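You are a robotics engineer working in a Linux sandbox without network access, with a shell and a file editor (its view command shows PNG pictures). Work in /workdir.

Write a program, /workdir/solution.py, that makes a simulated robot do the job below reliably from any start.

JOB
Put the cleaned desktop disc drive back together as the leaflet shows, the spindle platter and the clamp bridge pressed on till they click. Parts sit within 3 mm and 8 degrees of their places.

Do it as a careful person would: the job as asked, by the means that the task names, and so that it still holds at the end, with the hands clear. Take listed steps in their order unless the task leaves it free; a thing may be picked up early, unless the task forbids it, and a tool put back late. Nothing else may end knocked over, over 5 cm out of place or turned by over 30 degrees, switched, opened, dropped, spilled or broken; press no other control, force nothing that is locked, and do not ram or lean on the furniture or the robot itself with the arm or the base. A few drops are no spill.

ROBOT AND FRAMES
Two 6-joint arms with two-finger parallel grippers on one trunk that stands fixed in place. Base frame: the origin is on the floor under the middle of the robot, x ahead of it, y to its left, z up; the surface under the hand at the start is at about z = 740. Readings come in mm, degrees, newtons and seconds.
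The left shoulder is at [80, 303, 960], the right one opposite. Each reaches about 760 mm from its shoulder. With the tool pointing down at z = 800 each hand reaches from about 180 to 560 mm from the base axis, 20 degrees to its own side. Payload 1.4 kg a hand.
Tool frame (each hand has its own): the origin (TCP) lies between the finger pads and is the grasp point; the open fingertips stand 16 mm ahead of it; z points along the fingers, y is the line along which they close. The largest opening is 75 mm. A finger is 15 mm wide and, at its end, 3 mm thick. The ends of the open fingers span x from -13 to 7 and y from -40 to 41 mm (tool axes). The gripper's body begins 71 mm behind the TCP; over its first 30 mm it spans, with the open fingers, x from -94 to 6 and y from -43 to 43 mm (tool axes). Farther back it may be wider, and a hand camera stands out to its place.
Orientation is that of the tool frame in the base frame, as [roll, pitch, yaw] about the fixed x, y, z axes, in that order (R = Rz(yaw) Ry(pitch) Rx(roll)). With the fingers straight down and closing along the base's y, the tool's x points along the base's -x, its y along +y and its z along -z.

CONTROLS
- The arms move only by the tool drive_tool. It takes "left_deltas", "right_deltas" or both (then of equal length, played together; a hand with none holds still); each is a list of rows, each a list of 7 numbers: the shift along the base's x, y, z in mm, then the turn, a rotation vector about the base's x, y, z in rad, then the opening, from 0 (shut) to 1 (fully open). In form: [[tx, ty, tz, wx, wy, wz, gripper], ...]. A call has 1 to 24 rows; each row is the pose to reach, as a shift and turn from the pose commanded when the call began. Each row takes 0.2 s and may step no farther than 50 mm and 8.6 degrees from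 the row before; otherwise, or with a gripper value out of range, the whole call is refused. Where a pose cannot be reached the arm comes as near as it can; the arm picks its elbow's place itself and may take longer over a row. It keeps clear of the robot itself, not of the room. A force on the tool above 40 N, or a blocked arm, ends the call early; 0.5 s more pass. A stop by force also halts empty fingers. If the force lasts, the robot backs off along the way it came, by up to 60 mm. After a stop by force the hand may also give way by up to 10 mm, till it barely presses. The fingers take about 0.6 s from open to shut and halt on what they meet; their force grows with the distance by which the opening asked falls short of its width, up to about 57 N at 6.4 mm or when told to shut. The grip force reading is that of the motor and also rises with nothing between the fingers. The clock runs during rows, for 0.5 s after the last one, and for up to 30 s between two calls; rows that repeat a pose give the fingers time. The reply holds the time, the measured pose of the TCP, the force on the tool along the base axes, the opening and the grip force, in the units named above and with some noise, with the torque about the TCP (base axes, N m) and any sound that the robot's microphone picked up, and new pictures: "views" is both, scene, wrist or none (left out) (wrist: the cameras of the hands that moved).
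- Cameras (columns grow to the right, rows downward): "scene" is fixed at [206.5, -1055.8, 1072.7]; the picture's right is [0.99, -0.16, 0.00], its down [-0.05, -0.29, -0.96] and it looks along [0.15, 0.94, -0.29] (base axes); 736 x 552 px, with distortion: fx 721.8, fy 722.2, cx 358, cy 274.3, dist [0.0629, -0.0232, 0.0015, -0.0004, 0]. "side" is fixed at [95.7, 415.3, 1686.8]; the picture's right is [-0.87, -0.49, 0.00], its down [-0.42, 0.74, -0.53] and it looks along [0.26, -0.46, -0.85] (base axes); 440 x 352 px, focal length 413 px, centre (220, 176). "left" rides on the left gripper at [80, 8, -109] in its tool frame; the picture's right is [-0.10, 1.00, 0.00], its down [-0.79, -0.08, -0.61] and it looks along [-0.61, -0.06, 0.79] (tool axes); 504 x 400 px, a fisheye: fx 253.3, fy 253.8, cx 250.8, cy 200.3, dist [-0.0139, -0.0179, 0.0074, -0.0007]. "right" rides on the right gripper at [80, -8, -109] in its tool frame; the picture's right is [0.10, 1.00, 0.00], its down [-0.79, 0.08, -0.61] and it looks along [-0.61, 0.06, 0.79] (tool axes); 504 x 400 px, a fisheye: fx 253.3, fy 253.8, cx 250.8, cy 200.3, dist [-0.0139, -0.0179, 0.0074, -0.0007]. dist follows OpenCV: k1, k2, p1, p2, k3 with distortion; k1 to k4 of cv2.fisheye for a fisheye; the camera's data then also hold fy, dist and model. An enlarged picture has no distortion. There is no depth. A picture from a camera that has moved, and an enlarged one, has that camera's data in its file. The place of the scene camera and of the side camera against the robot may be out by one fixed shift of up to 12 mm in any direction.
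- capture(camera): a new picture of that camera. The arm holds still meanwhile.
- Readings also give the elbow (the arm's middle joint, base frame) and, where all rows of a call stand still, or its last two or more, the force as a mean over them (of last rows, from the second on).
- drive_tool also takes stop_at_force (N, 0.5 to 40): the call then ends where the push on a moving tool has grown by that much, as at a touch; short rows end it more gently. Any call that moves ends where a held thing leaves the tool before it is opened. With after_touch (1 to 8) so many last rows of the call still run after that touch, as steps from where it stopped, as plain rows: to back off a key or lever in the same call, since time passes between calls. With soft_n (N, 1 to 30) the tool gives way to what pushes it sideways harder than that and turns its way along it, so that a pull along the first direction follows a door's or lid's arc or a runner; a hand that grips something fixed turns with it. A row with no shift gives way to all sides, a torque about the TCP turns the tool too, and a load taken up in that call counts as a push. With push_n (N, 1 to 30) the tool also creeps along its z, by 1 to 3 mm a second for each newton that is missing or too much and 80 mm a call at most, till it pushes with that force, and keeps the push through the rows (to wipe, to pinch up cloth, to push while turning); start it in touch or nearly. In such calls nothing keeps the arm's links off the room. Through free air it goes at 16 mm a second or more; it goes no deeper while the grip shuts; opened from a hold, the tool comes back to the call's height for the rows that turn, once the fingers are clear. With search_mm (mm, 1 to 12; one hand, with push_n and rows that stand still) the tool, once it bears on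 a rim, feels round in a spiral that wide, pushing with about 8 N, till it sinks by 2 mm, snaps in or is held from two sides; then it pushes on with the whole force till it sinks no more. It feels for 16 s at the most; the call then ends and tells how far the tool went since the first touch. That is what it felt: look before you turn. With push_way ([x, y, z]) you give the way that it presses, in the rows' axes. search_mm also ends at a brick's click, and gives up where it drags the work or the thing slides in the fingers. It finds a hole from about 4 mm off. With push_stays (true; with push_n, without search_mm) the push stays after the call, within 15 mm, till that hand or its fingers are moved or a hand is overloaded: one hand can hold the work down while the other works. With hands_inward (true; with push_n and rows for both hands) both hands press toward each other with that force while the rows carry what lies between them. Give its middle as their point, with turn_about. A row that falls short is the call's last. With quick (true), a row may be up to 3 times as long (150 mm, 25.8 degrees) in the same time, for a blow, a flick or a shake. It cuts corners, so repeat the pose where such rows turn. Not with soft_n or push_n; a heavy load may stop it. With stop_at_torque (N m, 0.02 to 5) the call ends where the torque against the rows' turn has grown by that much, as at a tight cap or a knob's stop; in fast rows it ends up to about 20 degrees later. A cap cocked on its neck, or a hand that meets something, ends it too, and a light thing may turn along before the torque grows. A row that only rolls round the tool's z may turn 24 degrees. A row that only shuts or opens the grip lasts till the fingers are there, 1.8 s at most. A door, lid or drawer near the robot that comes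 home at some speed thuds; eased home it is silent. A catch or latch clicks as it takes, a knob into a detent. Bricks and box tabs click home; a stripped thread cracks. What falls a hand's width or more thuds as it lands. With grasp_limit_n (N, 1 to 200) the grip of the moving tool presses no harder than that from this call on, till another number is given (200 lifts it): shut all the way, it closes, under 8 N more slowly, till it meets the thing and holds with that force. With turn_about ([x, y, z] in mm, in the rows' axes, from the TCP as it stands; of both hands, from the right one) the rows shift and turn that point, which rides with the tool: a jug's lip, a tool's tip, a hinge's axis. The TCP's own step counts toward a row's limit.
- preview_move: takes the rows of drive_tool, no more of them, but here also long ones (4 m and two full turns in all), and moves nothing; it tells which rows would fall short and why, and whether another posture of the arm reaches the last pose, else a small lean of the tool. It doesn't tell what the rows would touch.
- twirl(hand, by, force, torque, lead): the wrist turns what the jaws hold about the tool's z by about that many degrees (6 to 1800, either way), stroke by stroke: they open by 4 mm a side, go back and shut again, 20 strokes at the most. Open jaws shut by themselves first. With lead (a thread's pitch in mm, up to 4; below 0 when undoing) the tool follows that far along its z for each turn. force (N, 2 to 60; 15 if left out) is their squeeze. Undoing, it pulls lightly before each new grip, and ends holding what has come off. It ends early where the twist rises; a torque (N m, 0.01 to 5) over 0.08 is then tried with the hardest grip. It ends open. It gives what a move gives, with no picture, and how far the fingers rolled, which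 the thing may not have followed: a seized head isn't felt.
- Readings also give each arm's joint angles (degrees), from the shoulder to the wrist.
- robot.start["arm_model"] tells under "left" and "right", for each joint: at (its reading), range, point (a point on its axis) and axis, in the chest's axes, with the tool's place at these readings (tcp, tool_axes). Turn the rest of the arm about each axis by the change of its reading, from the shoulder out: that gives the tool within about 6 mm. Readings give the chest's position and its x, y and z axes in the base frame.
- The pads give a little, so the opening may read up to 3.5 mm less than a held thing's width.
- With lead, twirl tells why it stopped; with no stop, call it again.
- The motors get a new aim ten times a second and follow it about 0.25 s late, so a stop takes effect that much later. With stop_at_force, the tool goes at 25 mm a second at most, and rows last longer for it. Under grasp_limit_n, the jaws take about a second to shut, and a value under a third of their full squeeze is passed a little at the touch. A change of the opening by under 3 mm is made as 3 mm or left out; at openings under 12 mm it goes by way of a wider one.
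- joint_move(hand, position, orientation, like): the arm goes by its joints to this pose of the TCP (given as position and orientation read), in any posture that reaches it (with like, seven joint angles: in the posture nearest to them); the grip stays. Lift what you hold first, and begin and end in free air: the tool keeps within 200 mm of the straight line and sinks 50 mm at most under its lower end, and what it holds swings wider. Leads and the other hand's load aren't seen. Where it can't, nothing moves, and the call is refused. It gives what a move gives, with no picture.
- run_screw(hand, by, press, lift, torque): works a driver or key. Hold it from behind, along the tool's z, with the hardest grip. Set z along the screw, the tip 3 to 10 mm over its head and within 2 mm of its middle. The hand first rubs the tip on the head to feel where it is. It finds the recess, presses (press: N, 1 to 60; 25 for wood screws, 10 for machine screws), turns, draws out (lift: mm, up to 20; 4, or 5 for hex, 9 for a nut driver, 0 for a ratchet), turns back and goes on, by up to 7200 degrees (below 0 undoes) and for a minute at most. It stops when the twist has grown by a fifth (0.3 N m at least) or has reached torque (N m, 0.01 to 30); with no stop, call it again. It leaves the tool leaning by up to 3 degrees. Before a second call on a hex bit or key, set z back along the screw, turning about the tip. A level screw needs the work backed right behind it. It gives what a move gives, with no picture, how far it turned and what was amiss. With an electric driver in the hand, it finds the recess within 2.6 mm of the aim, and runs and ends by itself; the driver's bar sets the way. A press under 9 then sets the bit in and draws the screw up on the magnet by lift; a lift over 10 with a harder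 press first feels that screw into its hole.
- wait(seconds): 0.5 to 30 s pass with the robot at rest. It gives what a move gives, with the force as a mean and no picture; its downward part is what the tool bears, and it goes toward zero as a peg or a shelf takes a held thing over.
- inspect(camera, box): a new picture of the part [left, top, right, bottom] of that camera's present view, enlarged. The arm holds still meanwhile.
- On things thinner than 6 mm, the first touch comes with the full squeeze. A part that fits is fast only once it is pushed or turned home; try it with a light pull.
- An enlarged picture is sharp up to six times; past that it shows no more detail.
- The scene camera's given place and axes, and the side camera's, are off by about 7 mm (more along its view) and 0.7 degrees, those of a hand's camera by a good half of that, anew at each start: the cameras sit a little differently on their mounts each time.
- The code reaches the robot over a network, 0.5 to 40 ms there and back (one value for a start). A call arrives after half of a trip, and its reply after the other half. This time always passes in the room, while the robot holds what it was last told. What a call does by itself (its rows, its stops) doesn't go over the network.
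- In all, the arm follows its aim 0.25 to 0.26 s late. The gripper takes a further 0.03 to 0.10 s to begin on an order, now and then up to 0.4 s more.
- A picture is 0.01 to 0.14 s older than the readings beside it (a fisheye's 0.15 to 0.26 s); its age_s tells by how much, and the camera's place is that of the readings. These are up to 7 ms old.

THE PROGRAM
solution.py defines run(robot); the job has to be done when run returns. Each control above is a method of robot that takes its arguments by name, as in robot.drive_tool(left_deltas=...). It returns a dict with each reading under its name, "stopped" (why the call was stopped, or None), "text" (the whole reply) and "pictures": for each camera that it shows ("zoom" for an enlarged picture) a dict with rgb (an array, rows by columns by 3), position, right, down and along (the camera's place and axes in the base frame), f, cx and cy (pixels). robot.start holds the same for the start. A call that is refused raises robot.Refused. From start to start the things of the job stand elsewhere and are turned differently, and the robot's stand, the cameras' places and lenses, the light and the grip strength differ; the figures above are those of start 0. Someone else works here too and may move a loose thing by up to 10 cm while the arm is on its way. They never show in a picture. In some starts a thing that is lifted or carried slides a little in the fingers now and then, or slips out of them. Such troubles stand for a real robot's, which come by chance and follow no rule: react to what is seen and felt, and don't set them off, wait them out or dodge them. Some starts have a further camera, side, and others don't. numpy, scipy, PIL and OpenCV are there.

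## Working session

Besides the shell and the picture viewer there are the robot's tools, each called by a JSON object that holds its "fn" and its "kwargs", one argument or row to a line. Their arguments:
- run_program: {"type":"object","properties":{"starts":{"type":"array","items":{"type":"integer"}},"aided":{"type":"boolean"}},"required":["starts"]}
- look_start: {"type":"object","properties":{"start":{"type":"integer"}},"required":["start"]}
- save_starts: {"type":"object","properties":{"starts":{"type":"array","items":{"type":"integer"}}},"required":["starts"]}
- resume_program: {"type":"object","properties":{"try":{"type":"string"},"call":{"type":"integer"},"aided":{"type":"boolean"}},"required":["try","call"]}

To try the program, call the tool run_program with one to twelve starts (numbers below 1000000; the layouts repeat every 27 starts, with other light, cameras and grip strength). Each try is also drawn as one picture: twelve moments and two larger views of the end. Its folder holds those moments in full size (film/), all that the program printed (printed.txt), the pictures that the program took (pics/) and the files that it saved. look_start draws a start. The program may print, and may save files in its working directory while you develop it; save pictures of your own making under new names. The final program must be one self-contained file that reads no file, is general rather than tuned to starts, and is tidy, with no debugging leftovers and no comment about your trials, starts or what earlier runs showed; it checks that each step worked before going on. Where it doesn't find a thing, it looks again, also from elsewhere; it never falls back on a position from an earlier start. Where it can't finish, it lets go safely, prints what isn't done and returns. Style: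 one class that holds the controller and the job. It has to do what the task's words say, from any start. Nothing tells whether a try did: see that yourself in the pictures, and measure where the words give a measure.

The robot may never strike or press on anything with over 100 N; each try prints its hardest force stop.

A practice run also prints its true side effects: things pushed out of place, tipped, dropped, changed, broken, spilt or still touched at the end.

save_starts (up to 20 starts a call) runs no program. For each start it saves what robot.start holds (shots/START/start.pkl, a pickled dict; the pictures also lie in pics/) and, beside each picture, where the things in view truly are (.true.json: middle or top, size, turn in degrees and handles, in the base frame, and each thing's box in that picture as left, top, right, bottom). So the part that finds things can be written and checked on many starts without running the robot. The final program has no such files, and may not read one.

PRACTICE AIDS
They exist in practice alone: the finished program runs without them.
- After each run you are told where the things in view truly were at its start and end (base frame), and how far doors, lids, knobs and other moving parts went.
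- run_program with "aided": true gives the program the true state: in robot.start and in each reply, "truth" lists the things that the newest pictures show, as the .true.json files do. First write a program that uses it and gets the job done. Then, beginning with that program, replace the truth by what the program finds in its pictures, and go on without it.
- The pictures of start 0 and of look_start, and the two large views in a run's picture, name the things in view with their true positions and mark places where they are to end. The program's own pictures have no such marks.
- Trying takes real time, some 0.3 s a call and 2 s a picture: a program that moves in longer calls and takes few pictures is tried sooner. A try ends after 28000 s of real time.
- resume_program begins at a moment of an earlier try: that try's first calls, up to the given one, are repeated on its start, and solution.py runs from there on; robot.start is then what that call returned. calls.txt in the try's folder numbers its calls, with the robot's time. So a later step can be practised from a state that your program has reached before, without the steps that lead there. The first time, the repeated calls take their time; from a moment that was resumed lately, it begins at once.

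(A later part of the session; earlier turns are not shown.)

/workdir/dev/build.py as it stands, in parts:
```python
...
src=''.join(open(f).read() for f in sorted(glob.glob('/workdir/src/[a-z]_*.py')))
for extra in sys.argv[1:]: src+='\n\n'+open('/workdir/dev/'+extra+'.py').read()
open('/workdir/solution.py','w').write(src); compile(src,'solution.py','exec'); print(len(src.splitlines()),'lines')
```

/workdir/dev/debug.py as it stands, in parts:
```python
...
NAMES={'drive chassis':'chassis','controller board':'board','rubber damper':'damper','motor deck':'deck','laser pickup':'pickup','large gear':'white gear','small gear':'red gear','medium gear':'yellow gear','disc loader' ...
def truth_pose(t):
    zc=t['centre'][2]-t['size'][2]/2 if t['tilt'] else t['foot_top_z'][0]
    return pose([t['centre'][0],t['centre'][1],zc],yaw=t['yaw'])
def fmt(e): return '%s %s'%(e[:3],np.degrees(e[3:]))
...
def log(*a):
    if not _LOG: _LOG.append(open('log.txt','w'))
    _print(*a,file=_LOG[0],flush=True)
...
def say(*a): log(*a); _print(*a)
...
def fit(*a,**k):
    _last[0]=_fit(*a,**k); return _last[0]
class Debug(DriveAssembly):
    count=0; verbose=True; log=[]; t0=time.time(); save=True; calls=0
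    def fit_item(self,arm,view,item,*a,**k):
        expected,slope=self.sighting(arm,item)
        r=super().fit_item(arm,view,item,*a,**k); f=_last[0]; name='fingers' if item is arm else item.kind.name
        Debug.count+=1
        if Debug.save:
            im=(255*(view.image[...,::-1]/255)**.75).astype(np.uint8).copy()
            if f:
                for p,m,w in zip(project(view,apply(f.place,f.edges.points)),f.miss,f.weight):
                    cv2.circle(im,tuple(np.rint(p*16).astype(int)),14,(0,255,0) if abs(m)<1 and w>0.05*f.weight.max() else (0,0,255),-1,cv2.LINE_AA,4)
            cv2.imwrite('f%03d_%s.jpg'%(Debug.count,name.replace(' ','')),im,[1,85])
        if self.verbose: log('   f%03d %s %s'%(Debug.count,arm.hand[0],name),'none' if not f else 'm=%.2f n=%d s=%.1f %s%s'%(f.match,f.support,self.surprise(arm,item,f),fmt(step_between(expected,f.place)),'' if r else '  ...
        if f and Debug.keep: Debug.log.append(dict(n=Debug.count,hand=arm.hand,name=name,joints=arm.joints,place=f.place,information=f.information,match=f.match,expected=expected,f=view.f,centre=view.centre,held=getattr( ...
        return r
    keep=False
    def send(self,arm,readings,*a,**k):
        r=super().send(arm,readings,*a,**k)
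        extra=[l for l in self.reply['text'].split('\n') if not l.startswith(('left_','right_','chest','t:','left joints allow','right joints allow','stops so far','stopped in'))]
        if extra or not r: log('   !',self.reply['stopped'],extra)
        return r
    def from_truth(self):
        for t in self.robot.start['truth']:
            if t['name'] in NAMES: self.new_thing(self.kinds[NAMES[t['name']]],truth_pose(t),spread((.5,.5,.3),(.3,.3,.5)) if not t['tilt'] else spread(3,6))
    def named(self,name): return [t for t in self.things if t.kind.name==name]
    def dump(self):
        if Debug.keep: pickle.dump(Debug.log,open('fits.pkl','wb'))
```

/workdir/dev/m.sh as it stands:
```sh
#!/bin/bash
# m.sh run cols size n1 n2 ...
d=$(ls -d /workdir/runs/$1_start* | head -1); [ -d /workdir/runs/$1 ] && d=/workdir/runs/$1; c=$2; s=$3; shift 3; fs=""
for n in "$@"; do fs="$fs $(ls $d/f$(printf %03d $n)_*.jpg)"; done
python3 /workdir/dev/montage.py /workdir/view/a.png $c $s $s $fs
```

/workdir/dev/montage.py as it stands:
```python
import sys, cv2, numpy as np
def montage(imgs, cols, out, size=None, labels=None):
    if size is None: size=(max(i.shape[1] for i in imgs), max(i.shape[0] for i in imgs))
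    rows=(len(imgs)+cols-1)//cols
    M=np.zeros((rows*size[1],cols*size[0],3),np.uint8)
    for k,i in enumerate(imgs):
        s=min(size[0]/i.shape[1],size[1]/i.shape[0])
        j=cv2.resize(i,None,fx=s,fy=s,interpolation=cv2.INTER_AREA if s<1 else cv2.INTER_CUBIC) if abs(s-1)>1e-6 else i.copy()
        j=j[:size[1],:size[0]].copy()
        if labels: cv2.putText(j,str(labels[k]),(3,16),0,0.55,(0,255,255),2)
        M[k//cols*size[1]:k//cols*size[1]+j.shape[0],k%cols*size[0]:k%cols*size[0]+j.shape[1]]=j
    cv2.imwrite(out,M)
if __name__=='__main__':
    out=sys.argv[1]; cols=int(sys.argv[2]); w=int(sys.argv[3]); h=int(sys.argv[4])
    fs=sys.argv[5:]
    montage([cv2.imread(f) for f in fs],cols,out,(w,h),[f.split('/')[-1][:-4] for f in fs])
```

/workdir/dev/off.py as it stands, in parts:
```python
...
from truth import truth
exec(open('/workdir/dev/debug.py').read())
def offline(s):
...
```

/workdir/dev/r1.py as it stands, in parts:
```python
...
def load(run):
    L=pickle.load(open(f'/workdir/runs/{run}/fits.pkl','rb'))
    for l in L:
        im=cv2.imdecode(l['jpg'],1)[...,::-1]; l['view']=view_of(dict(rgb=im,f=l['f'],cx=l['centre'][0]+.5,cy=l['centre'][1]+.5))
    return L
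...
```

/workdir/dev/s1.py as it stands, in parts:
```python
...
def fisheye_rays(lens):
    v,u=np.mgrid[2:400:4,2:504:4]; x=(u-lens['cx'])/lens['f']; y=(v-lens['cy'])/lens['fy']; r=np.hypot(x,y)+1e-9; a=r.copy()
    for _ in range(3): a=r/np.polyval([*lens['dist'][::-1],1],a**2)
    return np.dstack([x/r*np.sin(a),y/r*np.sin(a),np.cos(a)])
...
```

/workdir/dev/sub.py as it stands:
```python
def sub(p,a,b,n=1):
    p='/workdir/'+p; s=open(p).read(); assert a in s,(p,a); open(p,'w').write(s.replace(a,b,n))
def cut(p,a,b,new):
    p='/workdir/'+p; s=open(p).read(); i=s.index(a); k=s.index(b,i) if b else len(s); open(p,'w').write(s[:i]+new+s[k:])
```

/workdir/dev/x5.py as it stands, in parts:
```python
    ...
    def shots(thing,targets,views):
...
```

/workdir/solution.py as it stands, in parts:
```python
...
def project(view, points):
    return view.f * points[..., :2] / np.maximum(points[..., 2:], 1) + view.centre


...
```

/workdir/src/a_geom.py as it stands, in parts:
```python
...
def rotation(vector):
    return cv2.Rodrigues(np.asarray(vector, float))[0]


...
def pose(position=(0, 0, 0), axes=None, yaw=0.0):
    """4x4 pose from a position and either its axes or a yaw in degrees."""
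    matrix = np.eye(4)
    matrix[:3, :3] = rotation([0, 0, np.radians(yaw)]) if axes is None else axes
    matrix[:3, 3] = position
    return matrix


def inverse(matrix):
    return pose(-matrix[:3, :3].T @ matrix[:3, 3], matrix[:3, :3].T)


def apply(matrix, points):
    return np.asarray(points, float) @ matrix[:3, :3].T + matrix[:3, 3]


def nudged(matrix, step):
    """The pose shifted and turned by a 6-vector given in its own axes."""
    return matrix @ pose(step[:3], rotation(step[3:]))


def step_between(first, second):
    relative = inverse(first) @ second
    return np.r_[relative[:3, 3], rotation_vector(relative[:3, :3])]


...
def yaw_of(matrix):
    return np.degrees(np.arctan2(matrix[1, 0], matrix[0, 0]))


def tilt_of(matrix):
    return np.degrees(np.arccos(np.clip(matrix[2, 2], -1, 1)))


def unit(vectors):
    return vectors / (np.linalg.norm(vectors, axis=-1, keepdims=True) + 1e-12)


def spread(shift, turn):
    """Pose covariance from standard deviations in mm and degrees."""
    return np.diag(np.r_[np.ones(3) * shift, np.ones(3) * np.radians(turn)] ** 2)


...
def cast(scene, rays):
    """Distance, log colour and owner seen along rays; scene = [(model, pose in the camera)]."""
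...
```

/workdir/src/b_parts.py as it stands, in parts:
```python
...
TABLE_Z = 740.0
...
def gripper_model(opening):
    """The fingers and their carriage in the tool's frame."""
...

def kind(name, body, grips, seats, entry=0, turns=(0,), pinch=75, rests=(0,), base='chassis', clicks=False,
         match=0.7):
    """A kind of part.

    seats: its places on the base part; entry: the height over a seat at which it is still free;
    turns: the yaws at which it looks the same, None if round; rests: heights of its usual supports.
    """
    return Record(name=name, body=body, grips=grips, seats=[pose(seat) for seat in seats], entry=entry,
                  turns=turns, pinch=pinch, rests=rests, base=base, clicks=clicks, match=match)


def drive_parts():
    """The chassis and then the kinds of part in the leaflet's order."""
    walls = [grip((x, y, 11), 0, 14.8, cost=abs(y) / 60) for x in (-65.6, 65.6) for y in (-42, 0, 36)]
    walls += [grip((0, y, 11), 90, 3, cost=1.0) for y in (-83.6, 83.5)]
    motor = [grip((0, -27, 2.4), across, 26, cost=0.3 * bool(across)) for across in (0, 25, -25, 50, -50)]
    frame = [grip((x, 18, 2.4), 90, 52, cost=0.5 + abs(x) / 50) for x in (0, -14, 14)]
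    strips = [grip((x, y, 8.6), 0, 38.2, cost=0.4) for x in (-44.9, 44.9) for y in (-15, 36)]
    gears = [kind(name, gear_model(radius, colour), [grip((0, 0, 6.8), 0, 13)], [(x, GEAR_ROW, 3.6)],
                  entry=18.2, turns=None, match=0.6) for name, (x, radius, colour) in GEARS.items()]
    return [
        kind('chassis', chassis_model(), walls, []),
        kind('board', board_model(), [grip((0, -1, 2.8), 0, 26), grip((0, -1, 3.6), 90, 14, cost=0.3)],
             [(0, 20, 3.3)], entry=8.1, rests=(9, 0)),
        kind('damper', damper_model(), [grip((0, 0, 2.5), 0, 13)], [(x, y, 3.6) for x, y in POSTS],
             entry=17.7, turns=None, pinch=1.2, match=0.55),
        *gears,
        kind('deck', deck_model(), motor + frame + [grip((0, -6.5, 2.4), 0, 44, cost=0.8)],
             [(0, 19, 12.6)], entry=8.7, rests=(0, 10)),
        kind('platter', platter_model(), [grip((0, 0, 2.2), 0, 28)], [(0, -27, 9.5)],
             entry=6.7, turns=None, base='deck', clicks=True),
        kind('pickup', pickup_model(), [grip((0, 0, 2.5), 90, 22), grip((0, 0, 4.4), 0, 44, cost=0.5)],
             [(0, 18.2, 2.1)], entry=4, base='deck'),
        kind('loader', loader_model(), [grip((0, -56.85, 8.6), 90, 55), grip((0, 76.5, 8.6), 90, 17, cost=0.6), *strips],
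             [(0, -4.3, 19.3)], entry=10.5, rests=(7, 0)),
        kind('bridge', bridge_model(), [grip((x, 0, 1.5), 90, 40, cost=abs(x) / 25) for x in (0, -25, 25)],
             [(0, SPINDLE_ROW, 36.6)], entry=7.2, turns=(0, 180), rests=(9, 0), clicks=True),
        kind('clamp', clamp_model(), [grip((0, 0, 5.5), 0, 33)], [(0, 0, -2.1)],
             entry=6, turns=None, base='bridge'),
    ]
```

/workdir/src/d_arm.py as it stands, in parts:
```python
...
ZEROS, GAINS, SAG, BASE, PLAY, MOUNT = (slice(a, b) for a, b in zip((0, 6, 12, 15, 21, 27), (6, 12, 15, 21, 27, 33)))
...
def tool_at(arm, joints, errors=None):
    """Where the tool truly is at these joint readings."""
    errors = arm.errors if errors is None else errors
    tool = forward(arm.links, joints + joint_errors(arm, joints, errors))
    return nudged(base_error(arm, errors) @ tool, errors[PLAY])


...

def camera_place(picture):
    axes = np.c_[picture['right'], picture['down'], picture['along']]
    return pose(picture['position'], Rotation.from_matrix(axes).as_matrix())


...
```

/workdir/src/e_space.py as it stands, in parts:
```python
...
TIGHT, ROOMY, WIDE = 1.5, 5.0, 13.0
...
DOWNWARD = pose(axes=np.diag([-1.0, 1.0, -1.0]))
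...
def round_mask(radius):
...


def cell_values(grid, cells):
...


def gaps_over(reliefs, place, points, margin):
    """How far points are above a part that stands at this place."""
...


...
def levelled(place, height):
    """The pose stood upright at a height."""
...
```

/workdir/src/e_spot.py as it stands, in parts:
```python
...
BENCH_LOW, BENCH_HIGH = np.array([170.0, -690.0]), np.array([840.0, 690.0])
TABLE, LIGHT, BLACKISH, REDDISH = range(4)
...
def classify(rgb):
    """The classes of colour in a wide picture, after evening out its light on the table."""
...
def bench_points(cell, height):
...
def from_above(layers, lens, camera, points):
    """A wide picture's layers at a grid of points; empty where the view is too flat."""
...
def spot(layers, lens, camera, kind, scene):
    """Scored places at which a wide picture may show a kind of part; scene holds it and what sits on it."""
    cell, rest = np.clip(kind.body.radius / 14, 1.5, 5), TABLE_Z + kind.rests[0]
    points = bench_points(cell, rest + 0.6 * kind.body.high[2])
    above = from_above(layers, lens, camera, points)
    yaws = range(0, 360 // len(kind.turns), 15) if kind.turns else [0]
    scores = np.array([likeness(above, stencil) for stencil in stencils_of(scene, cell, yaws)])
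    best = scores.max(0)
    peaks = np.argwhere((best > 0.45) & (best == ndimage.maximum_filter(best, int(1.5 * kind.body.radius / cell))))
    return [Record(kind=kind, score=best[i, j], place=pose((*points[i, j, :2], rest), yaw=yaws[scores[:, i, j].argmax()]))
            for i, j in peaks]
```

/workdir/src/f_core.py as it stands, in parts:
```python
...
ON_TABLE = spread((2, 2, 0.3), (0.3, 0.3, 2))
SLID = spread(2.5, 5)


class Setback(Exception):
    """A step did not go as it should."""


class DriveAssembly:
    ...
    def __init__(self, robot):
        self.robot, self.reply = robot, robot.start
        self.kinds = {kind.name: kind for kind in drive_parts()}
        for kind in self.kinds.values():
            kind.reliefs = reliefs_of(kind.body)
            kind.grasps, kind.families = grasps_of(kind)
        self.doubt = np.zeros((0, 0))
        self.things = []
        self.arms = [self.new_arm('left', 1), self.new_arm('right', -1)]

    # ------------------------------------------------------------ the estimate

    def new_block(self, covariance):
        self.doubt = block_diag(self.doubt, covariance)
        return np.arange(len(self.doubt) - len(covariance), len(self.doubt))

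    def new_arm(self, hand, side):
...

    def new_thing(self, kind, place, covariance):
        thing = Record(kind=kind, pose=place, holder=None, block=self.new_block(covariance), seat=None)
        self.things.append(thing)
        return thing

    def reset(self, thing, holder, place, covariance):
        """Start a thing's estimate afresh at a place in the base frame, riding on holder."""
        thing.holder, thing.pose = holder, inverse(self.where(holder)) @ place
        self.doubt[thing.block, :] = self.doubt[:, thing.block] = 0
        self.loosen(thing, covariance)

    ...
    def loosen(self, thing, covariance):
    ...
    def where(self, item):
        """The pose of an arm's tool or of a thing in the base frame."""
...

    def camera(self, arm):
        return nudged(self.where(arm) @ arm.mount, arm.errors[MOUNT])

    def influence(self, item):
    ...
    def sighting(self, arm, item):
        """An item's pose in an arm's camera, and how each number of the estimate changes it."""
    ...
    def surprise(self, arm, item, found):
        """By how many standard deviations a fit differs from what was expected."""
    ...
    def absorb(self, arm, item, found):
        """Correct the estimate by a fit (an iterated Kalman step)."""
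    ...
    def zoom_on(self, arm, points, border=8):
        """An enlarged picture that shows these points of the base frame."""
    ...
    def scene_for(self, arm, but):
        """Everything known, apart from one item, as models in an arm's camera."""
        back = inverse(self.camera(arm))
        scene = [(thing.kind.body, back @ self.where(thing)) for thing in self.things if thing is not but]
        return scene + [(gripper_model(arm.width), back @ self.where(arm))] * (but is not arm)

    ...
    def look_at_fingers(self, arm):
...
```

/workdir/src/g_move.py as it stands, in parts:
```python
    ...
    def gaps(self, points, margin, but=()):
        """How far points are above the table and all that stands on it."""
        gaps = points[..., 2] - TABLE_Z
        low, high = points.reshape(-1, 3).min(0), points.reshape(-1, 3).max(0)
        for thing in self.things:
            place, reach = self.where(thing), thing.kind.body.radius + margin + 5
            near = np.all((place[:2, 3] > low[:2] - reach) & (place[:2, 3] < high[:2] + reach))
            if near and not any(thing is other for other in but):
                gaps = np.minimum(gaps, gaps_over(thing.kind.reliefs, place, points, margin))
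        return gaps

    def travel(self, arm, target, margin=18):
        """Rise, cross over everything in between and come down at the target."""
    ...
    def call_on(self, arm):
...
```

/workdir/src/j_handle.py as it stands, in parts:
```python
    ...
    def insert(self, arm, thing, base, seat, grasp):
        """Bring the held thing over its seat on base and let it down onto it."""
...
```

```bash
cd /workdir; export OMP_NUM_THREADS=1 OPENBLAS_NUM_THREADS=1; cp -r src src_old_2; python3 - <<'E'
import sys; sys.path.insert(0,'dev')
from sub import *
sub('src/e_spot.py',"(best > 0.45)","(best > 0.5)")
sub('src/d_arm.py',"def camera_place(picture):",'''def fisheye_rays(lens, step):
    """The directions of a coarse grid of a wide picture's pixels."""
    rows, columns = np.mgrid[step / 2:len(lens['rgb']):step, step / 2:len(lens['rgb'][0]):step]
    x, y = (columns - lens['cx']) / lens['f'], (rows - lens['cy']) / lens['fy']
    bent = np.hypot(x, y) + 1e-9
    angle = bent / np.polyval([*lens['dist'][::-1], 1], bent ** 2)
    return np.dstack([x / bent * np.sin(angle), y / bent * np.sin(angle), np.cos(angle)])


def camera_place(picture):''')
# things exist from the start, lost until seen
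sub('src/f_core.py',"""        self.things = []
        self.arms = [self.new_arm('left', 1), self.new_arm('right', -1)]
""","""        self.arms = [self.new_arm('left', 1), self.new_arm('right', -1)]
        self.things = [self.new_thing(kind) for kind in self.kinds.values() for _ in kind.seats or 'a']
        self.chassis = self.things[0]
        self.shots = []
        self.bare = np.zeros(bench_points(MAP_CELL, 0).shape[:2], bool)
        self.tall = np.zeros(self.bare.shape)
""")
cut('src/f_core.py',"    def new_thing(","    def reset(",'''    def new_thing(self, kind):
        return Record(kind=kind, pose=np.eye(4), holder=None, block=self.new_block(ANYWHERE), seat=None, lost=True)

    def present(self, *but):
        """The things whose places are known, apart from these and what rides on them."""
        def counts(item):
            return not isinstance(item, Thing) or not item.lost and item not in but and counts(item.holder)
        return [thing for thing in self.things if counts(thing)]

''')
sub('src/f_core.py',"return Record(kind=kind, pose=np.eye(4)","return Thing(kind=kind, pose=np.eye(4)")
sub('src/f_core.py',"for thing in self.things if thing is not but]","for thing in self.present() if thing is not but]")
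sub('src/f_core.py',"SLID = spread(2.5, 5)\n","SLID = spread(2.5, 5)\nANYWHERE = spread((60, 60, 0), (0, 0, 30))\nMAP_CELL = 4\n")
sub('src/f_core.py','''class Setback(Exception):''','''class Thing(Record):
    __eq__, __ne__, __hash__ = object.__eq__, object.__ne__, object.__hash__


class Setback(Exception):''')
sub('src/f_core.py','''    def camera(self, arm):
        return nudged(self.where(arm) @ arm.mount, arm.errors[MOUNT])
''','''    def camera(self, arm, joints=None):
        return nudged(tool_at(arm, arm.joints if joints is None else joints) @ arm.mount, arm.errors[MOUNT])
''')
cut('src/g_move.py',"        gaps = points[..., 2] - TABLE_Z","        return gaps",'''        gaps = points[..., 2] - TABLE_Z - cell_values(self.tall, (points[..., :2] - BENCH_LOW) / MAP_CELL)
        low, high = points.reshape(-1, 3).min(0), points.reshape(-1, 3).max(0)
        for thing in self.present(*but):
            place, reach = self.where(thing), thing.kind.body.radius + margin + 5
            if np.all((place[:2, 3] > low[:2] - reach) & (place[:2, 3] < high[:2] + reach)):
                gaps = np.minimum(gaps, gaps_over(thing.kind.reliefs, place, points, margin))
''')
sub('src/b_parts.py',"rests=(0,), base","rest=0, base")
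sub('src/b_parts.py',"rests: heights of its usual supports.","rest: the height of its pad, if any.")
sub('src/b_parts.py',"rests=rests","rest=rest")
sub('src/b_parts.py',"rests=(9, 0)","rest=9",2); sub('src/b_parts.py',"rests=(0, 10)","rest=4"); sub('src/b_parts.py',"rests=(7, 0)","rest=7")
sub('src/e_spot.py',"kind.rests[0]","kind.rest")
E
cat > src/h_find.py <<'E'

    # ------------------------------------------------------------ finding the parts

    def lookouts(self):
        """The arms and tool poses from which the bench is searched, with the middle of each view."""
        return [Record(arm=arm, middle=np.array([ahead, arm.side * y]),
                       tool=pose((x, arm.side * y, 950), rotation([0, -np.radians(tilt), 0])) @ DOWNWARD)
                for arm in self.arms
                for x, y, tilt, ahead in ((330, 130, 0, 330), (440, 130, 27, 580), (440, 430, 27, 580), (330, 430, 0, 330))]

    def hidden(self, arm):
        """Where the gripper and its load fill an arm's wide picture."""
        rays, tool = fisheye_rays(arm.lens, 4), inverse(self.camera(arm)) @ self.where(arm)
        scene = [(gripper_model(arm.width), tool)] + ([(arm.load.kind.body, tool @ arm.load.pose)] if arm.load else [])
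        covered = (cast(scene, rays.reshape(-1, 3))[2] >= 0).reshape(rays.shape[:2])
        return np.kron(ndimage.binary_dilation(covered, iterations=3), np.ones((4, 4), bool))

    def assembly(self, thing):
        """A thing and all that rides on it, as models in its own frame."""
        return [(thing.kind.body, np.eye(4))] + [(body, rider.pose @ place) for rider in self.things
                                                 if rider.holder is thing for body, place in self.assembly(rider)]

    def scan(self, arm):
        """Take a wide picture, and a close look at whatever in it may be a part."""
        layers = classify(self.robot.capture(camera=arm.hand)['pictures'][arm.hand]['rgb'])
        layers[self.hidden(arm)] = False
        self.shots.append(Record(arm=arm, joints=arm.joints, layers=layers[..., [TABLE, REDDISH]]))
        for kind in sorted(self.kinds.values(), key=lambda kind: -kind.body.radius):
            loose = [thing for thing in self.things if thing.kind is kind and thing.holder is None]
            if loose:
                camera = self.camera(arm)
                spots = spot(layers, arm.lens, camera, kind, self.assembly(loose[0]))
                guesses = [inverse(camera) @ each.place for each in sorted(spots, key=lambda each: -each.score)]
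                for guess in [g for g in guesses if not self.screened(arm, apply(g, kind.body.centre), loose)][:len(loose) + 1]:
                    self.examine(arm, loose, guess)

    def screened(self, arm, point, but):
        """Whether a known thing lies between an arm's camera and a point in its frame."""
        back = inverse(self.camera(arm))
        scene = [(thing.kind.body, back @ self.where(thing)) for thing in self.present(*but)]
        return cast(scene, unit(point)[None])[0][0] < np.linalg.norm(point) + 8

    def examine(self, arm, candidates, guess):
        """Look closely at a place in an arm's camera where one of these like things seems to be."""
        def distance(thing):
            expected, slope = self.sighting(arm, thing)
            miss = step_between(expected, guess)[:3]
            return miss @ np.linalg.solve((slope @ self.doubt @ slope.T + vague)[:3, :3], miss)

        kind, sight = candidates[0].kind, np.r_[inverse(guess)[:3, 3], 0, 0, 0]
        vague = spread(2 + kind.body.radius / 20, (3, 3, 5)) + 0.035 ** 2 * np.outer(sight, sight)
        thing = min((thing for thing in candidates if not thing.lost and distance(thing) < 16), key=distance,
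                    default=next((thing for thing in candidates if thing.lost), None))
        if thing is None:
            return
        view = self.zoom_on(arm, apply(self.camera(arm) @ guess, kind.body.points), 12)
        if thing.lost:
            guesses = [guess @ pose(yaw=yaw) for yaw in (range(0, 360 // len(kind.turns), 90) if kind.turns else [0])]
        else:
            guesses = [pose(guess[:3, 3], self.sighting(arm, thing)[0][:3, :3])]
        back = inverse(self.camera(arm))
        around = [(other.kind.body, back @ self.where(other)) for other in self.present(thing)]
        around.append((gripper_model(arm.width), back @ self.where(arm)))
        fits = [fit(view, kind.body, guess, vague, around + [(body, guess @ place) for body, place in self.assembly(thing)[1:]])
                for guess in guesses]
        found = max((each for each in fits if each), key=lambda each: each.match, default=None)
        self.note(arm, view, thing, found)
        if found and found.match > max(kind.match, 0.65):
            if thing.lost:
                lie = spread((0, 0, 5), (4, 4, 0)) if kind.rest else spread((0, 0, 0.3), (0.3, 0.3, 0))
                self.reset(thing, None, levelled(self.camera(arm) @ found.place, TABLE_Z + kind.rest), ANYWHERE + lie)
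                thing.lost = False
            elif self.surprise(arm, thing, found) > 4.5:
                self.loosen(thing, ON_TABLE)
            self.absorb(arm, thing, found)

    def note(self, arm, view, thing, found):
        pass

    def footprint(self, thing, margin):
        """The cells of the bench's map that a thing covers."""
        return gaps_over(thing.kind.reliefs, self.where(thing), bench_points(MAP_CELL, TABLE_Z - 100), margin) < 0

    def map_bench(self):
        """Work out where the table is bare, or would be without the parts, and where something tall may stand."""
        points = bench_points(MAP_CELL, TABLE_Z)
        seen = np.max([from_above(shot.layers, shot.arm.lens, self.camera(shot.arm, shot.joints), points)
                       for shot in self.shots], axis=0)
        pink = ndimage.binary_opening(seen[..., 1] > 0.5, round_mask(5))
        self.bare |= seen[..., 0] > 0.9
        low = self.bare | ndimage.binary_dilation(pink, iterations=3)
        for thing in self.present():
            if thing.holder is None:
                covered = self.footprint(thing, WIDE)
                low |= covered
                if thing.pose[2, 3] < TABLE_Z + 2 and tilt_of(thing.pose) < 2:
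                    self.bare |= covered & ~pink
        unknown = ndimage.binary_opening(~low & (points[..., 0] > 520), round_mask(5), border_value=1)
        self.tall = ndimage.maximum_filter(np.minimum(1.8 * MAP_CELL * np.cumsum(unknown, axis=0), 280), 3)

    def survey(self):
        """Look over the whole bench with both hands."""
        for arm in self.arms:
            self.call_on(arm)
            for lookout in self.lookouts():
                if lookout.arm is arm:
                    self.travel(arm, lookout.tool, margin=90)
                    self.scan(arm)
                    self.look_at_fingers(arm)
        self.map_bench()

    def search(self, thing):
        """Look for a thing that is not where it was, from the nearest lookout on; tells whether it was found."""
        last, thing.lost = self.where(thing)[:2, 3], True
        for lookout in sorted(self.lookouts(), key=lambda lookout: np.linalg.norm((lookout.middle - last) * [1, 0.5])):
            if thing.lost and not lookout.arm.load:
                self.call_on(lookout.arm)
                self.travel(lookout.arm, lookout.tool, margin=50)
                self.scan(lookout.arm)
        self.map_bench()
        return not thing.lost
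E
python3 - <<'E'
import sys; sys.path.insert(0,'/workdir/dev')
from sub import *
cut('dev/debug.py',"        Debug.count+=1","        if f and Debug.keep",'''        self.show(arm,view,name,f,'none' if not f else 'm=%.2f n=%d s=%.1f %s%s'%(f.match,f.support,self.surprise(arm,item,f),fmt(step_between(expected,f.place)),'' if r else ' REJECT'))
''')
sub('dev/debug.py',"    keep=False\n",'''    keep=False
    def show(self,arm,view,name,f,text):
        Debug.count+=1
        if Debug.save:
            im=(255*(view.image[...,::-1]/255)**.75).astype(np.uint8).copy()
            if f:
                for p,m,w in zip(project(view,apply(f.place,f.edges.points)),f.miss,f.weight):
                    cv2.circle(im,tuple(np.rint(p*16).astype(int)),14,(0,255,0) if abs(m)<1 and w>0.05*f.weight.max() else (0,0,255),-1,cv2.LINE_AA,4)
            cv2.imwrite('f%03d_%s.jpg'%(Debug.count,name.replace(' ','')),im,[1,85])
        if self.verbose: log('   f%03d %s %s'%(Debug.count,arm.hand[0],name),text)
    def note(self,arm,view,thing,f):
        self.show(arm,view,thing.kind.name,f,'spot none' if not f else 'spot %s m=%.2f n=%d at %s'%('NEW' if thing.lost else 's=%.1f'%self.surprise(arm,thing,f),f.match,f.support,(self.camera(arm)@f.place)[:3,3]))
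    def versus_truth(self):
        out=[]
        for t in self.robot.start.get('truth',[]):
            if t['name'] in NAMES:
                c=[x for x in self.named(NAMES[t['name']]) if not x.lost]; T=truth_pose(t)
                x=min(c,key=lambda x:np.linalg.norm(self.where(x)[:2,3]-T[:2,3]),default=None)
                if x is None: out.append(NAMES[t['name']]+' LOST'); continue
                d=self.where(x)[:3,3]-T[:3,3]; dy=(yaw_of(self.where(x))-t['yaw']+90*len(x.kind.turns or 'ab'))%180-90*len(x.kind.turns or 'ab') if 0 else ((yaw_of(self.where(x))-t['yaw']+180/len(x.kind.turns))%(360/len(x.kind.turns))-180/len(x.kind.turns) if x.kind.turns else 0)
                log('  truth',x.kind.name,d,'%.1f'%dy,'tilt %.1f/%s'%(tilt_of(self.where(x)),t['tilt']))
                if np.abs(d).max()>6 or abs(dy)>3: out.append('%s %s %.0f'%(x.kind.name,d,dy))
        return out
''')
cut('dev/debug.py',"    def from_truth","    def named",'''    def from_truth(self,truth=None):
        for t in truth or self.robot.start['truth']:
            if t['name'] in NAMES:
                x=next(x for x in self.named(NAMES[t['name']]) if x.lost); x.lost=False
                self.reset(x,None,truth_pose(t),spread((.5,.5,.3),(.3,.3,.5)) if not t['tilt'] else spread(3,6))
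    def draw_map(self,name='map.png'):
        I=np.zeros((*self.bare.shape,3),np.uint8); I[self.bare]=(150,120,85); I[...,2]=np.maximum(I[...,2],np.minimum(255,(self.tall>0)*(100+self.tall/2)))
        for t in self.present(): I[self.footprint(t,TIGHT)]=t.kind.body.colours[0 if t.kind.name not in ('chassis',) and 'gear' not in t.kind.name else 1][::-1]
        cv2.imwrite(name,I[::-1,::-1])
    def state(self):
        return pickle.dumps({k:v for k,v in self.__dict__.items() if k not in('robot','reply')})
''')
E
cat > dev/x8.py <<'E'
def run(robot):
    j=Debug(robot)
    for a in j.arms: j.look_at_fingers(a)
    j.survey(); j.draw_map()
    say('lost',[t.kind.name for t in j.things if t.lost],'off',j.versus_truth(),'t=%.0f real %.0f'%(j.reply['t'],time.time()-Debug.t0))
    pickle.dump(dict(things=[(t.kind.name,t.pose,t.lost) for t in j.things],bare=j.bare,tall=j.tall,errors=[a.errors for a in j.arms],shots=[(s.arm.hand,s.joints,np.packbits(s.layers)) for s in j.shots]),open('survey.pkl','wb'))
E
python3 dev/build.py debug x8
```

```text
1515 lines
```

{"fn": "run_program", "kwargs": {
  "starts": [0,1],
  "aided": true
}}

```text
start 0: the program ran to its end; ended at 55 s after 110 calls; force stops 0; side effects: none; picture: runs/020_start0/film.png
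truly, at the start (base frame, mm): drive chassis middle [431.0, -151.0, 762.0], turned 79.0 degrees; controller board middle [616.0, -402.0, 753.0], turned -82.0 degrees; rubber damper middle [494.0, -271.0, 744.0], turned 115.0 degrees; rubber damper middle [366.0, -303.0, 744.0], turned 124.0 degrees; rubber damper middle [464.0, -381.0, 744.0], turned 77.0 degrees; rubber damper middle [500.0, -430.0, 744.0], turned 104.0 degrees; motor deck middle [611.0, -218.0, 754.0], turned -176.0 degrees; laser pickup middle [511.0, -492.0, 745.0], turned 56.0 degrees; large gear middle [365.0, -463.0, 747.0], turned 48.0 degrees; small gear middle [335.0, -559.0, 747.0], turned 113.0 degrees; medium gear middle [654.0, -317.0, 747.0], turned 146.0 degrees; disc loader middle [478.0, 84.0, 756.0], turned -70.0 degrees; clamp disc middle [300.0, -9.0, 746.0], turned 24.0 degrees; spindle platter middle [317.0, -280.0, 745.0], turned 51.0 degrees; clamp bridge middle [507.0, 283.0, 753.0], turned -36.0 degrees; antistatic pad middle [507.0, 283.0, 744.0], turned -126.0 degrees
truly, at the end (base frame, mm): drive chassis middle [431.0, -151.0, 762.0], turned 79.0 degrees; controller board middle [616.0, -402.0, 753.0], turned -82.0 degrees; rubber damper middle [494.0, -271.0, 744.0], turned 115.0 degrees; rubber damper middle [366.0, -303.0, 744.0], turned 124.0 degrees; rubber damper middle [464.0, -381.0, 744.0], turned 77.0 degrees; rubber damper middle [500.0, -430.0, 744.0], turned 104.0 degrees; motor deck middle [611.0, -218.0, 754.0], turned -176.0 degrees; laser pickup middle [511.0, -492.0, 745.0], turned 56.0 degrees; large gear middle [365.0, -463.0, 747.0], turned 48.0 degrees; small gear middle [335.0, -559.0, 747.0], turned 113.0 degrees; medium gear middle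 [654.0, -317.0, 747.0], turned 146.0 degrees; disc loader middle [478.0, 84.0, 756.0], turned -70.0 degrees; clamp disc middle [300.0, -9.0, 746.0], turned 24.0 degrees; spindle platter middle [317.0, -280.0, 745.0], turned 51.0 degrees; clamp bridge middle [507.0, 283.0, 753.0], turned -36.0 degrees; antistatic pad middle [507.0, 283.0, 744.0], turned -126.0 degrees
lost [] off ['red gear [-6.5  4.1  0.1] 0', 'bridge [-8.1 -1.1  1. ] -2'] t=51 real 108

start 1: the program ran to its end; ended at 54 s after 110 calls; force stops 0; side effects: none; picture: runs/020_start1/film.png
truly, at the start (base frame, mm): drive chassis middle [585.0, -37.0, 762.0], turned 173.0 degrees; controller board middle [475.0, -360.0, 753.0], turned -107.0 degrees; rubber damper middle [465.0, -58.0, 744.0], turned 169.0 degrees; rubber damper middle [450.0, -288.0, 744.0], turned -173.0 degrees; rubber damper middle [495.0, -465.0, 745.0], turned 114.0 degrees; rubber damper middle [611.0, -176.0, 744.0], turned -84.0 degrees; motor deck middle [514.0, -496.0, 754.0], turned 107.0 degrees; laser pickup middle [425.0, -188.0, 745.0], turned 105.0 degrees; large gear middle [392.0, -4.0, 747.0], turned -38.0 degrees; small gear middle [387.0, -481.0, 747.0], turned -54.0 degrees; medium gear middle [348.0, -207.0, 747.0], turned 116.0 degrees; disc loader middle [552.0, 180.0, 756.0], turned -89.0 degrees; clamp disc middle [429.0, 163.0, 746.0], turned 166.0 degrees; spindle platter middle [744.0, -285.0, 745.0], turned 61.0 degrees; clamp bridge middle [451.0, 320.0, 753.0], turned -18.0 degrees; antistatic pad middle [475.0, -360.0, 744.0], turned -107.0 degrees
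truly, at the end (base frame, mm): drive chassis middle [585.0, -37.0, 762.0], turned 173.0 degrees; controller board middle [475.0, -360.0, 753.0], turned -107.0 degrees; rubber damper middle [465.0, -58.0, 744.0], turned 169.0 degrees; rubber damper middle [450.0, -288.0, 744.0], turned -173.0 degrees; rubber damper middle [495.0, -465.0, 745.0], turned 114.0 degrees; rubber damper middle [611.0, -176.0, 744.0], turned -84.0 degrees; motor deck middle [514.0, -496.0, 754.0], turned 107.0 degrees; laser pickup middle [425.0, -188.0, 745.0], turned 105.0 degrees; large gear middle [392.0, -4.0, 747.0], turned -38.0 degrees; small gear middle [387.0, -481.0, 747.0], turned -54.0 degrees; medium gear middle [348.0, -207.0, 747.0], turned 116.0 degrees; disc loader middle [552.0, 180.0, 756.0], turned -89.0 degrees; clamp disc middle [429.0, 163.0, 746.0], turned 166.0 degrees; spindle platter middle [744.0, -285.0, 745.0], turned 61.0 degrees; clamp bridge middle [451.0, 320.0, 753.0], turned -18.0 degrees; antistatic pad middle [475.0, -360.0, 744.0], turned -107.0 degrees
lost ['damper', 'platter'] off ['chassis [ 6.7 12.3 -0.1] 1', 'board [13.7  8.9 -0.2] 1', 'damper [ 6.3  9.6 -0.2] 0', 'damper [12.   8.5 -0.2] 0', 'damper [-33.  185.5  -0.2] 0', 'damper [ 9.2 13.   0.1] 0', 'deck [16.6 10.7  0.2] 1', 'pickup [9.6 8.3 0.5] 1', 'white gear [ 5.1  8.  -0.1] 0', 'red gear [16.3  6.9  0.1] 0', 'yellow gear [10.   7.2 -0.1] 0', 'loader [ 1.5 10.8 -0.9] 1', 'clamp [2.1 8.2 0.2] 0', 'platter LOST'] t=51 real 103
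```

```bash
cd /workdir; export OMP_NUM_THREADS=1 OPENBLAS_NUM_THREADS=1; grep -v truth runs/020_start1/log.txt | cut -c1-90 | head -90; ls runs/020_start1/pics | grep -v zoom | grep png; python3 - <<'E'
import cv2,glob,sys
sys.path.insert(0,'/workdir/dev')
from montage import montage
f=[x for x in sorted(glob.glob('/workdir/runs/020_start1/pics/*.png')) if 'zoom' not in x and not x.split('/')[-1].startswith('000')]
montage([cv2.imread(x) for x in f[-8:]]+[cv2.imread('/workdir/runs/020_start%d/map.png'%s) for s in (0,1)],4,'/workdir/view/a.png',(400,300))
E
```

```text
   f001 l fingers m=0.78 n=122 s=2.4 [-3.8 -2.2 -1.9] [-0.9 -0.6 -0.5] REJECT
   f002 r fingers m=0.98 n=121 s=1.8 [-6.2  1.6  2.8] [ 0.1 -0.   0.4]
   f003 l chassis spot NEW m=0.12 n=528 at [488.4 497.7 730.6]
   f004 l loader spot NEW m=0.11 n=197 at [547.9 483.8 731.4]
   f005 l loader spot NEW m=0.83 n=439 at [551.  167.6 747.1]
   f006 l bridge spot NEW m=0.85 n=291 at [451.4 313.6 744.8]
   f007 l deck spot NEW m=0.23 n=128 at [ 261.4 -197.9  772.6]
   f008 l deck spot NEW m=0.27 n=223 at [483.2 536.  693.4]
   f009 l board spot NEW m=0.94 n=120 at [ 473.2 -366.8  756. ]
   f010 l pickup spot NEW m=0.92 n=107 at [ 424.7 -192.5  738.1]
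   f011 l white gear spot NEW m=0.89 n=197 at [392.   -3.3 742.1]
   f012 l yellow gear spot NEW m=0.91 n=67 at [ 347.8 -206.7  740.6]
   f013 l clamp spot NEW m=0.97 n=231 at [431.3 163.3 740.1]
   f014 l red gear spot NEW m=0.16 n=70 at [ 559.9 -218.2  744.1]
   f015 l red gear spot NEW m=0.21 n=56 at [ 571.2 -262.6  738.7]
   f016 l damper spot NEW m=0.97 n=60 at [464.  -57.1 742.1]
   f017 l damper spot NEW m=0.95 n=31 at [ 449.7 -290.1  740. ]
   f018 l fingers m=0.95 n=124 s=2.0 [-3.9 -2.1 -2.1] [-0.7 -0.6 -0.1]
   f019 l chassis spot NEW m=0.95 n=838 at [587.2 -32.  741.5]
   f020 l loader spot s=1.3 m=0.84 n=428 at [550.7 184.7 747.7]
   f021 l bridge spot s=14.1 m=0.80 n=142 at [448.7 325.6 749. ]
   f022 l deck spot NEW m=0.36 n=341 at [559.1 -11.5 767.9]
   f023 l deck spot NEW m=0.27 n=422 at [750.3  80.3 760.4]
   f024 l pickup spot s=2.4 m=0.97 n=35 at [ 424.9 -191.7  734. ]
   f025 l white gear spot s=2.7 m=0.83 n=108 at [391.3   1.1 741. ]
   f026 l clamp spot s=1.3 m=0.97 n=162 at [429.4 171.9 740.6]
   f027 l red gear spot NEW m=0.14 n=61 at [ 610.9 -217.6  758.2]
   f028 l red gear spot NEW m=0.16 n=66 at [ 554.3 -178.5  762.3]
   f029 l damper spot s=1.2 m=0.96 n=39 at [470. -48. 741.]
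   f030 l damper spot NEW m=0.98 n=35 at [ 619.7 -163.5  740.2]
   f031 l damper spot s=2.2 m=0.91 n=24 at [ 462.8 -284.1  737.1]
   f032 l damper spot s=1.2 m=0.87 n=22 at [ 464.4 -284.8  737.7]
   f033 l damper spot s=0.9 m=0.97 n=35 at [ 621.1 -162.9  740.9]
   f034 l fingers m=0.97 n=125 s=1.2 [ 0.  -0.1 -0. ] [-0.3 -0.2 -0.2]
   f035 l loader spot s=0.7 m=0.93 n=206 at [551.7 193.7 746.6]
   f036 l bridge spot s=10.0 m=0.88 n=263 at [451.9 325.7 743. ]
   f037 l deck spot NEW m=0.15 n=306 at [581.1 222.4 766.8]
   f038 l deck spot NEW m=0.47 n=111 at [581.5 147.6 736.9]
   f039 l clamp spot s=3.1 m=0.97 n=47 at [428.8 170.  741.9]
   f040 l damper spot s=3.2 m=0.98 n=27 at [469.3 -48.4 741.7]
   f041 l fingers m=0.97 n=125 s=0.7 [-0. -0.  0.] [-0.1 -0.2 -0.1]
   f042 l chassis spot s=2.3 m=0.88 n=529 at [594.4 -17.3 735.3]
   f043 l bridge spot s=2.7 m=0.98 n=351 at [451.4 328.6 745.2]
   f044 l deck spot NEW m=0.35 n=119 at [193.7 144.4 682.2]
   f045 l deck spot NEW m=0.37 n=171 at [577.   11.7 766.9]
   f046 l white gear spot s=1.9 m=0.88 n=70 at [396.3   4.5 741.3]
   f047 l clamp spot s=3.2 m=0.98 n=112 at [431.1 170.8 739.3]
   f048 l damper spot s=2.3 m=0.97 n=31 at [471.8 -48.7 740.1]
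   f049 l fingers m=0.83 n=123 s=1.6 [ 0.1 -0.1  0.1] [-0.3 -0.  -0.3]
   f050 r loader spot s=1.4 m=0.74 n=230 at [539.9 172.6 735.7]
   f051 r bridge spot s=18.0 m=0.82 n=189 at [451.9 328.6 744.6]
   f052 r deck spot NEW m=0.98 n=250 at [ 521.5 -483.5  773.4]
   f053 r board spot s=4.2 m=0.93 n=291 at [ 483.4 -347.8  762.3]
   f054 r pickup spot s=5.9 m=0.87 n=243 at [ 435.5 -175.   739. ]
   f055 r white gear spot s=4.5 m=0.91 n=208 at [398.2   8.4 739.5]
   f056 r yellow gear spot s=2.6 m=0.87 n=185 at [ 358.1 -198.5  740.6]
   f057 r clamp spot s=1.2 m=0.98 n=99 at [432.9 173.  737.6]
   f058 r red gear spot NEW m=0.88 n=50 at [ 403.7 -474.6  740.3]
   f059 r damper spot s=1.3 m=0.97 n=76 at [471.4 -48.3 740.3]
   f060 r damper spot s=1.4 m=0.95 n=61 at [ 461.2 -278.8  741.3]
   f061 r damper spot s=2.0 m=0.96 n=65 at [ 618.  -162.7  742.3]
   f062 r fingers m=0.98 n=118 s=0.6 [-0.  0.  0.] [0.1 0.1 0.2]
   f063 r chassis spot s=1.1 m=0.93 n=866 at [594.4 -26.8 740.5]
   f064 r loader spot s=1.1 m=0.92 n=165 at [553.  189.6 746.5]
   f065 r deck spot s=0.5 m=0.95 n=126 at [ 528.7 -484.5  747.6]
   f066 r board spot s=1.3 m=0.96 n=207 at [ 487.8 -351.3  749.3]
   f067 r pickup spot s=3.9 m=0.89 n=173 at [ 435.9 -180.2  736.8]
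   f068 r white gear spot s=2.2 m=0.83 n=106 at [397.7   4.2 739.2]
   f069 r clamp spot s=1.2 m=0.97 n=45 at [433.5 176.2 735.6]
   f070 r damper spot s=1.0 m=0.99 n=40 at [ 460.6 -278.9  741.5]
   f071 r damper spot s=1.0 m=0.97 n=61 at [470.6 -48.9 740.6]
   f072 r damper spot s=1.3 m=0.98 n=69 at [ 618.4 -163.   741.3]
   f073 r fingers m=0.98 n=125 s=0.5 [-0.  0. -0.] [ 0.  -0.1  0.1]
   f074 r deck spot s=1.2 m=0.98 n=345 at [ 528.  -491.   746.6]
   f075 r board spot s=0.8 m=0.96 n=286 at [ 488.2 -351.3  748.8]
   f076 r pickup spot s=1.9 m=0.89 n=69 at [ 436.3 -177.   737.9]
   f077 r yellow gear spot s=1.5 m=0.77 n=56 at [ 358.1 -200.7  740.2]
   f078 r damper spot s=0.5 m=0.98 n=47 at [ 461.4 -280.3  740.7]
   f079 r damper spot s=2.6 m=0.91 n=24 at [473.1 -44.5 735.7]
   f080 r damper spot s=1.4 m=0.96 n=39 at [ 619.7 -163.8  740.2]
   f081 r fingers m=0.98 n=125 s=0.2 [-0.  0.  0.] [ 0. -0.  0.]
   f082 r chassis spot s=1.5 m=0.92 n=556 at [588.  -26.3 736.3]
   f083 r deck spot s=0.9 m=0.98 n=340 at [ 529.3 -486.   747.4]
   f084 r board spot s=0.4 m=0.96 n=418 at [ 488.7 -351.3  748.9]
   f085 r pickup spot s=1.8 m=0.89 n=139 at [ 436.5 -177.3  737.3]
   f086 r white gear spot s=0.8 m=0.88 n=67 at [397.2   4.6 739.3]
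   f087 r yellow gear spot s=0.9 m=0.82 n=121 at [ 357.8 -200.4  740.6]
   f088 r clamp spot s=1.2 m=0.98 n=43 at [432.1 175.2 738.3]
   f089 r clamp spot s=0.8 m=0.98 n=43 at [432.5 175.9 737.8]
   f090 r red gear spot s=1.2 m=0.90 n=161 at [ 403.4 -474.2  740.7]
000_left.png
000_right.png
000_scene.png
000_side.png
006_left.png
025_left.png
044_left.png
054_left.png
066_right.png
082_right.png
096_right.png
107_right.png
```

View /workdir/view/a.png

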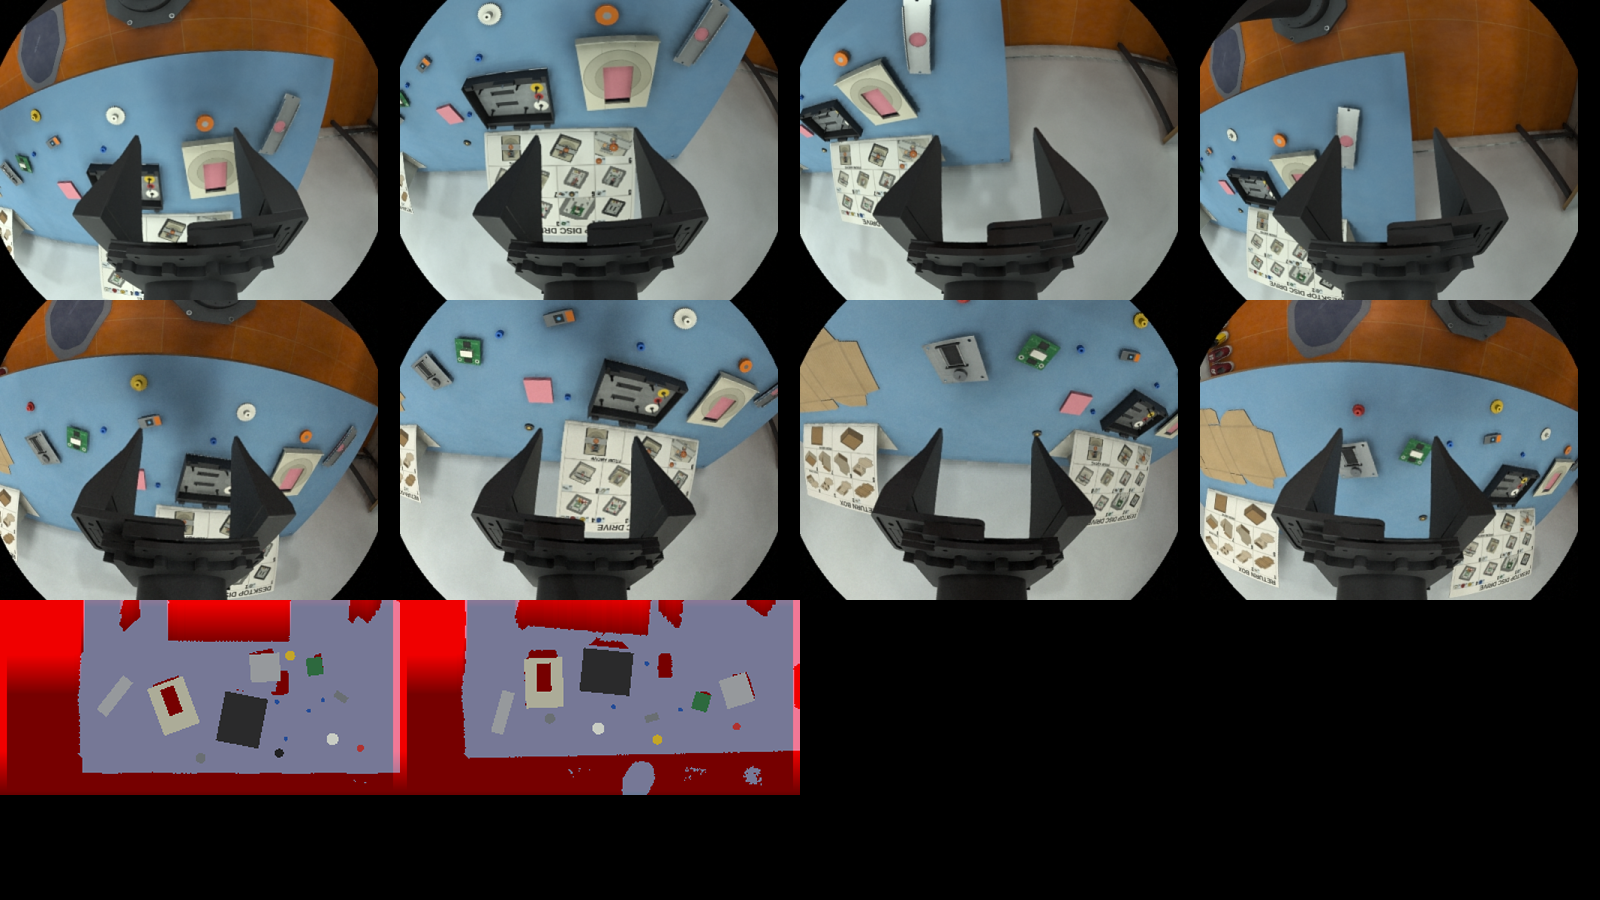

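```bash
cd /workdir; dev/m.sh 020_start1 5 400 6 21 36 43 51 && echo ok
```

```text
okls: cannot access '/workdir/runs/020_start1_start*': No such file or directory
```

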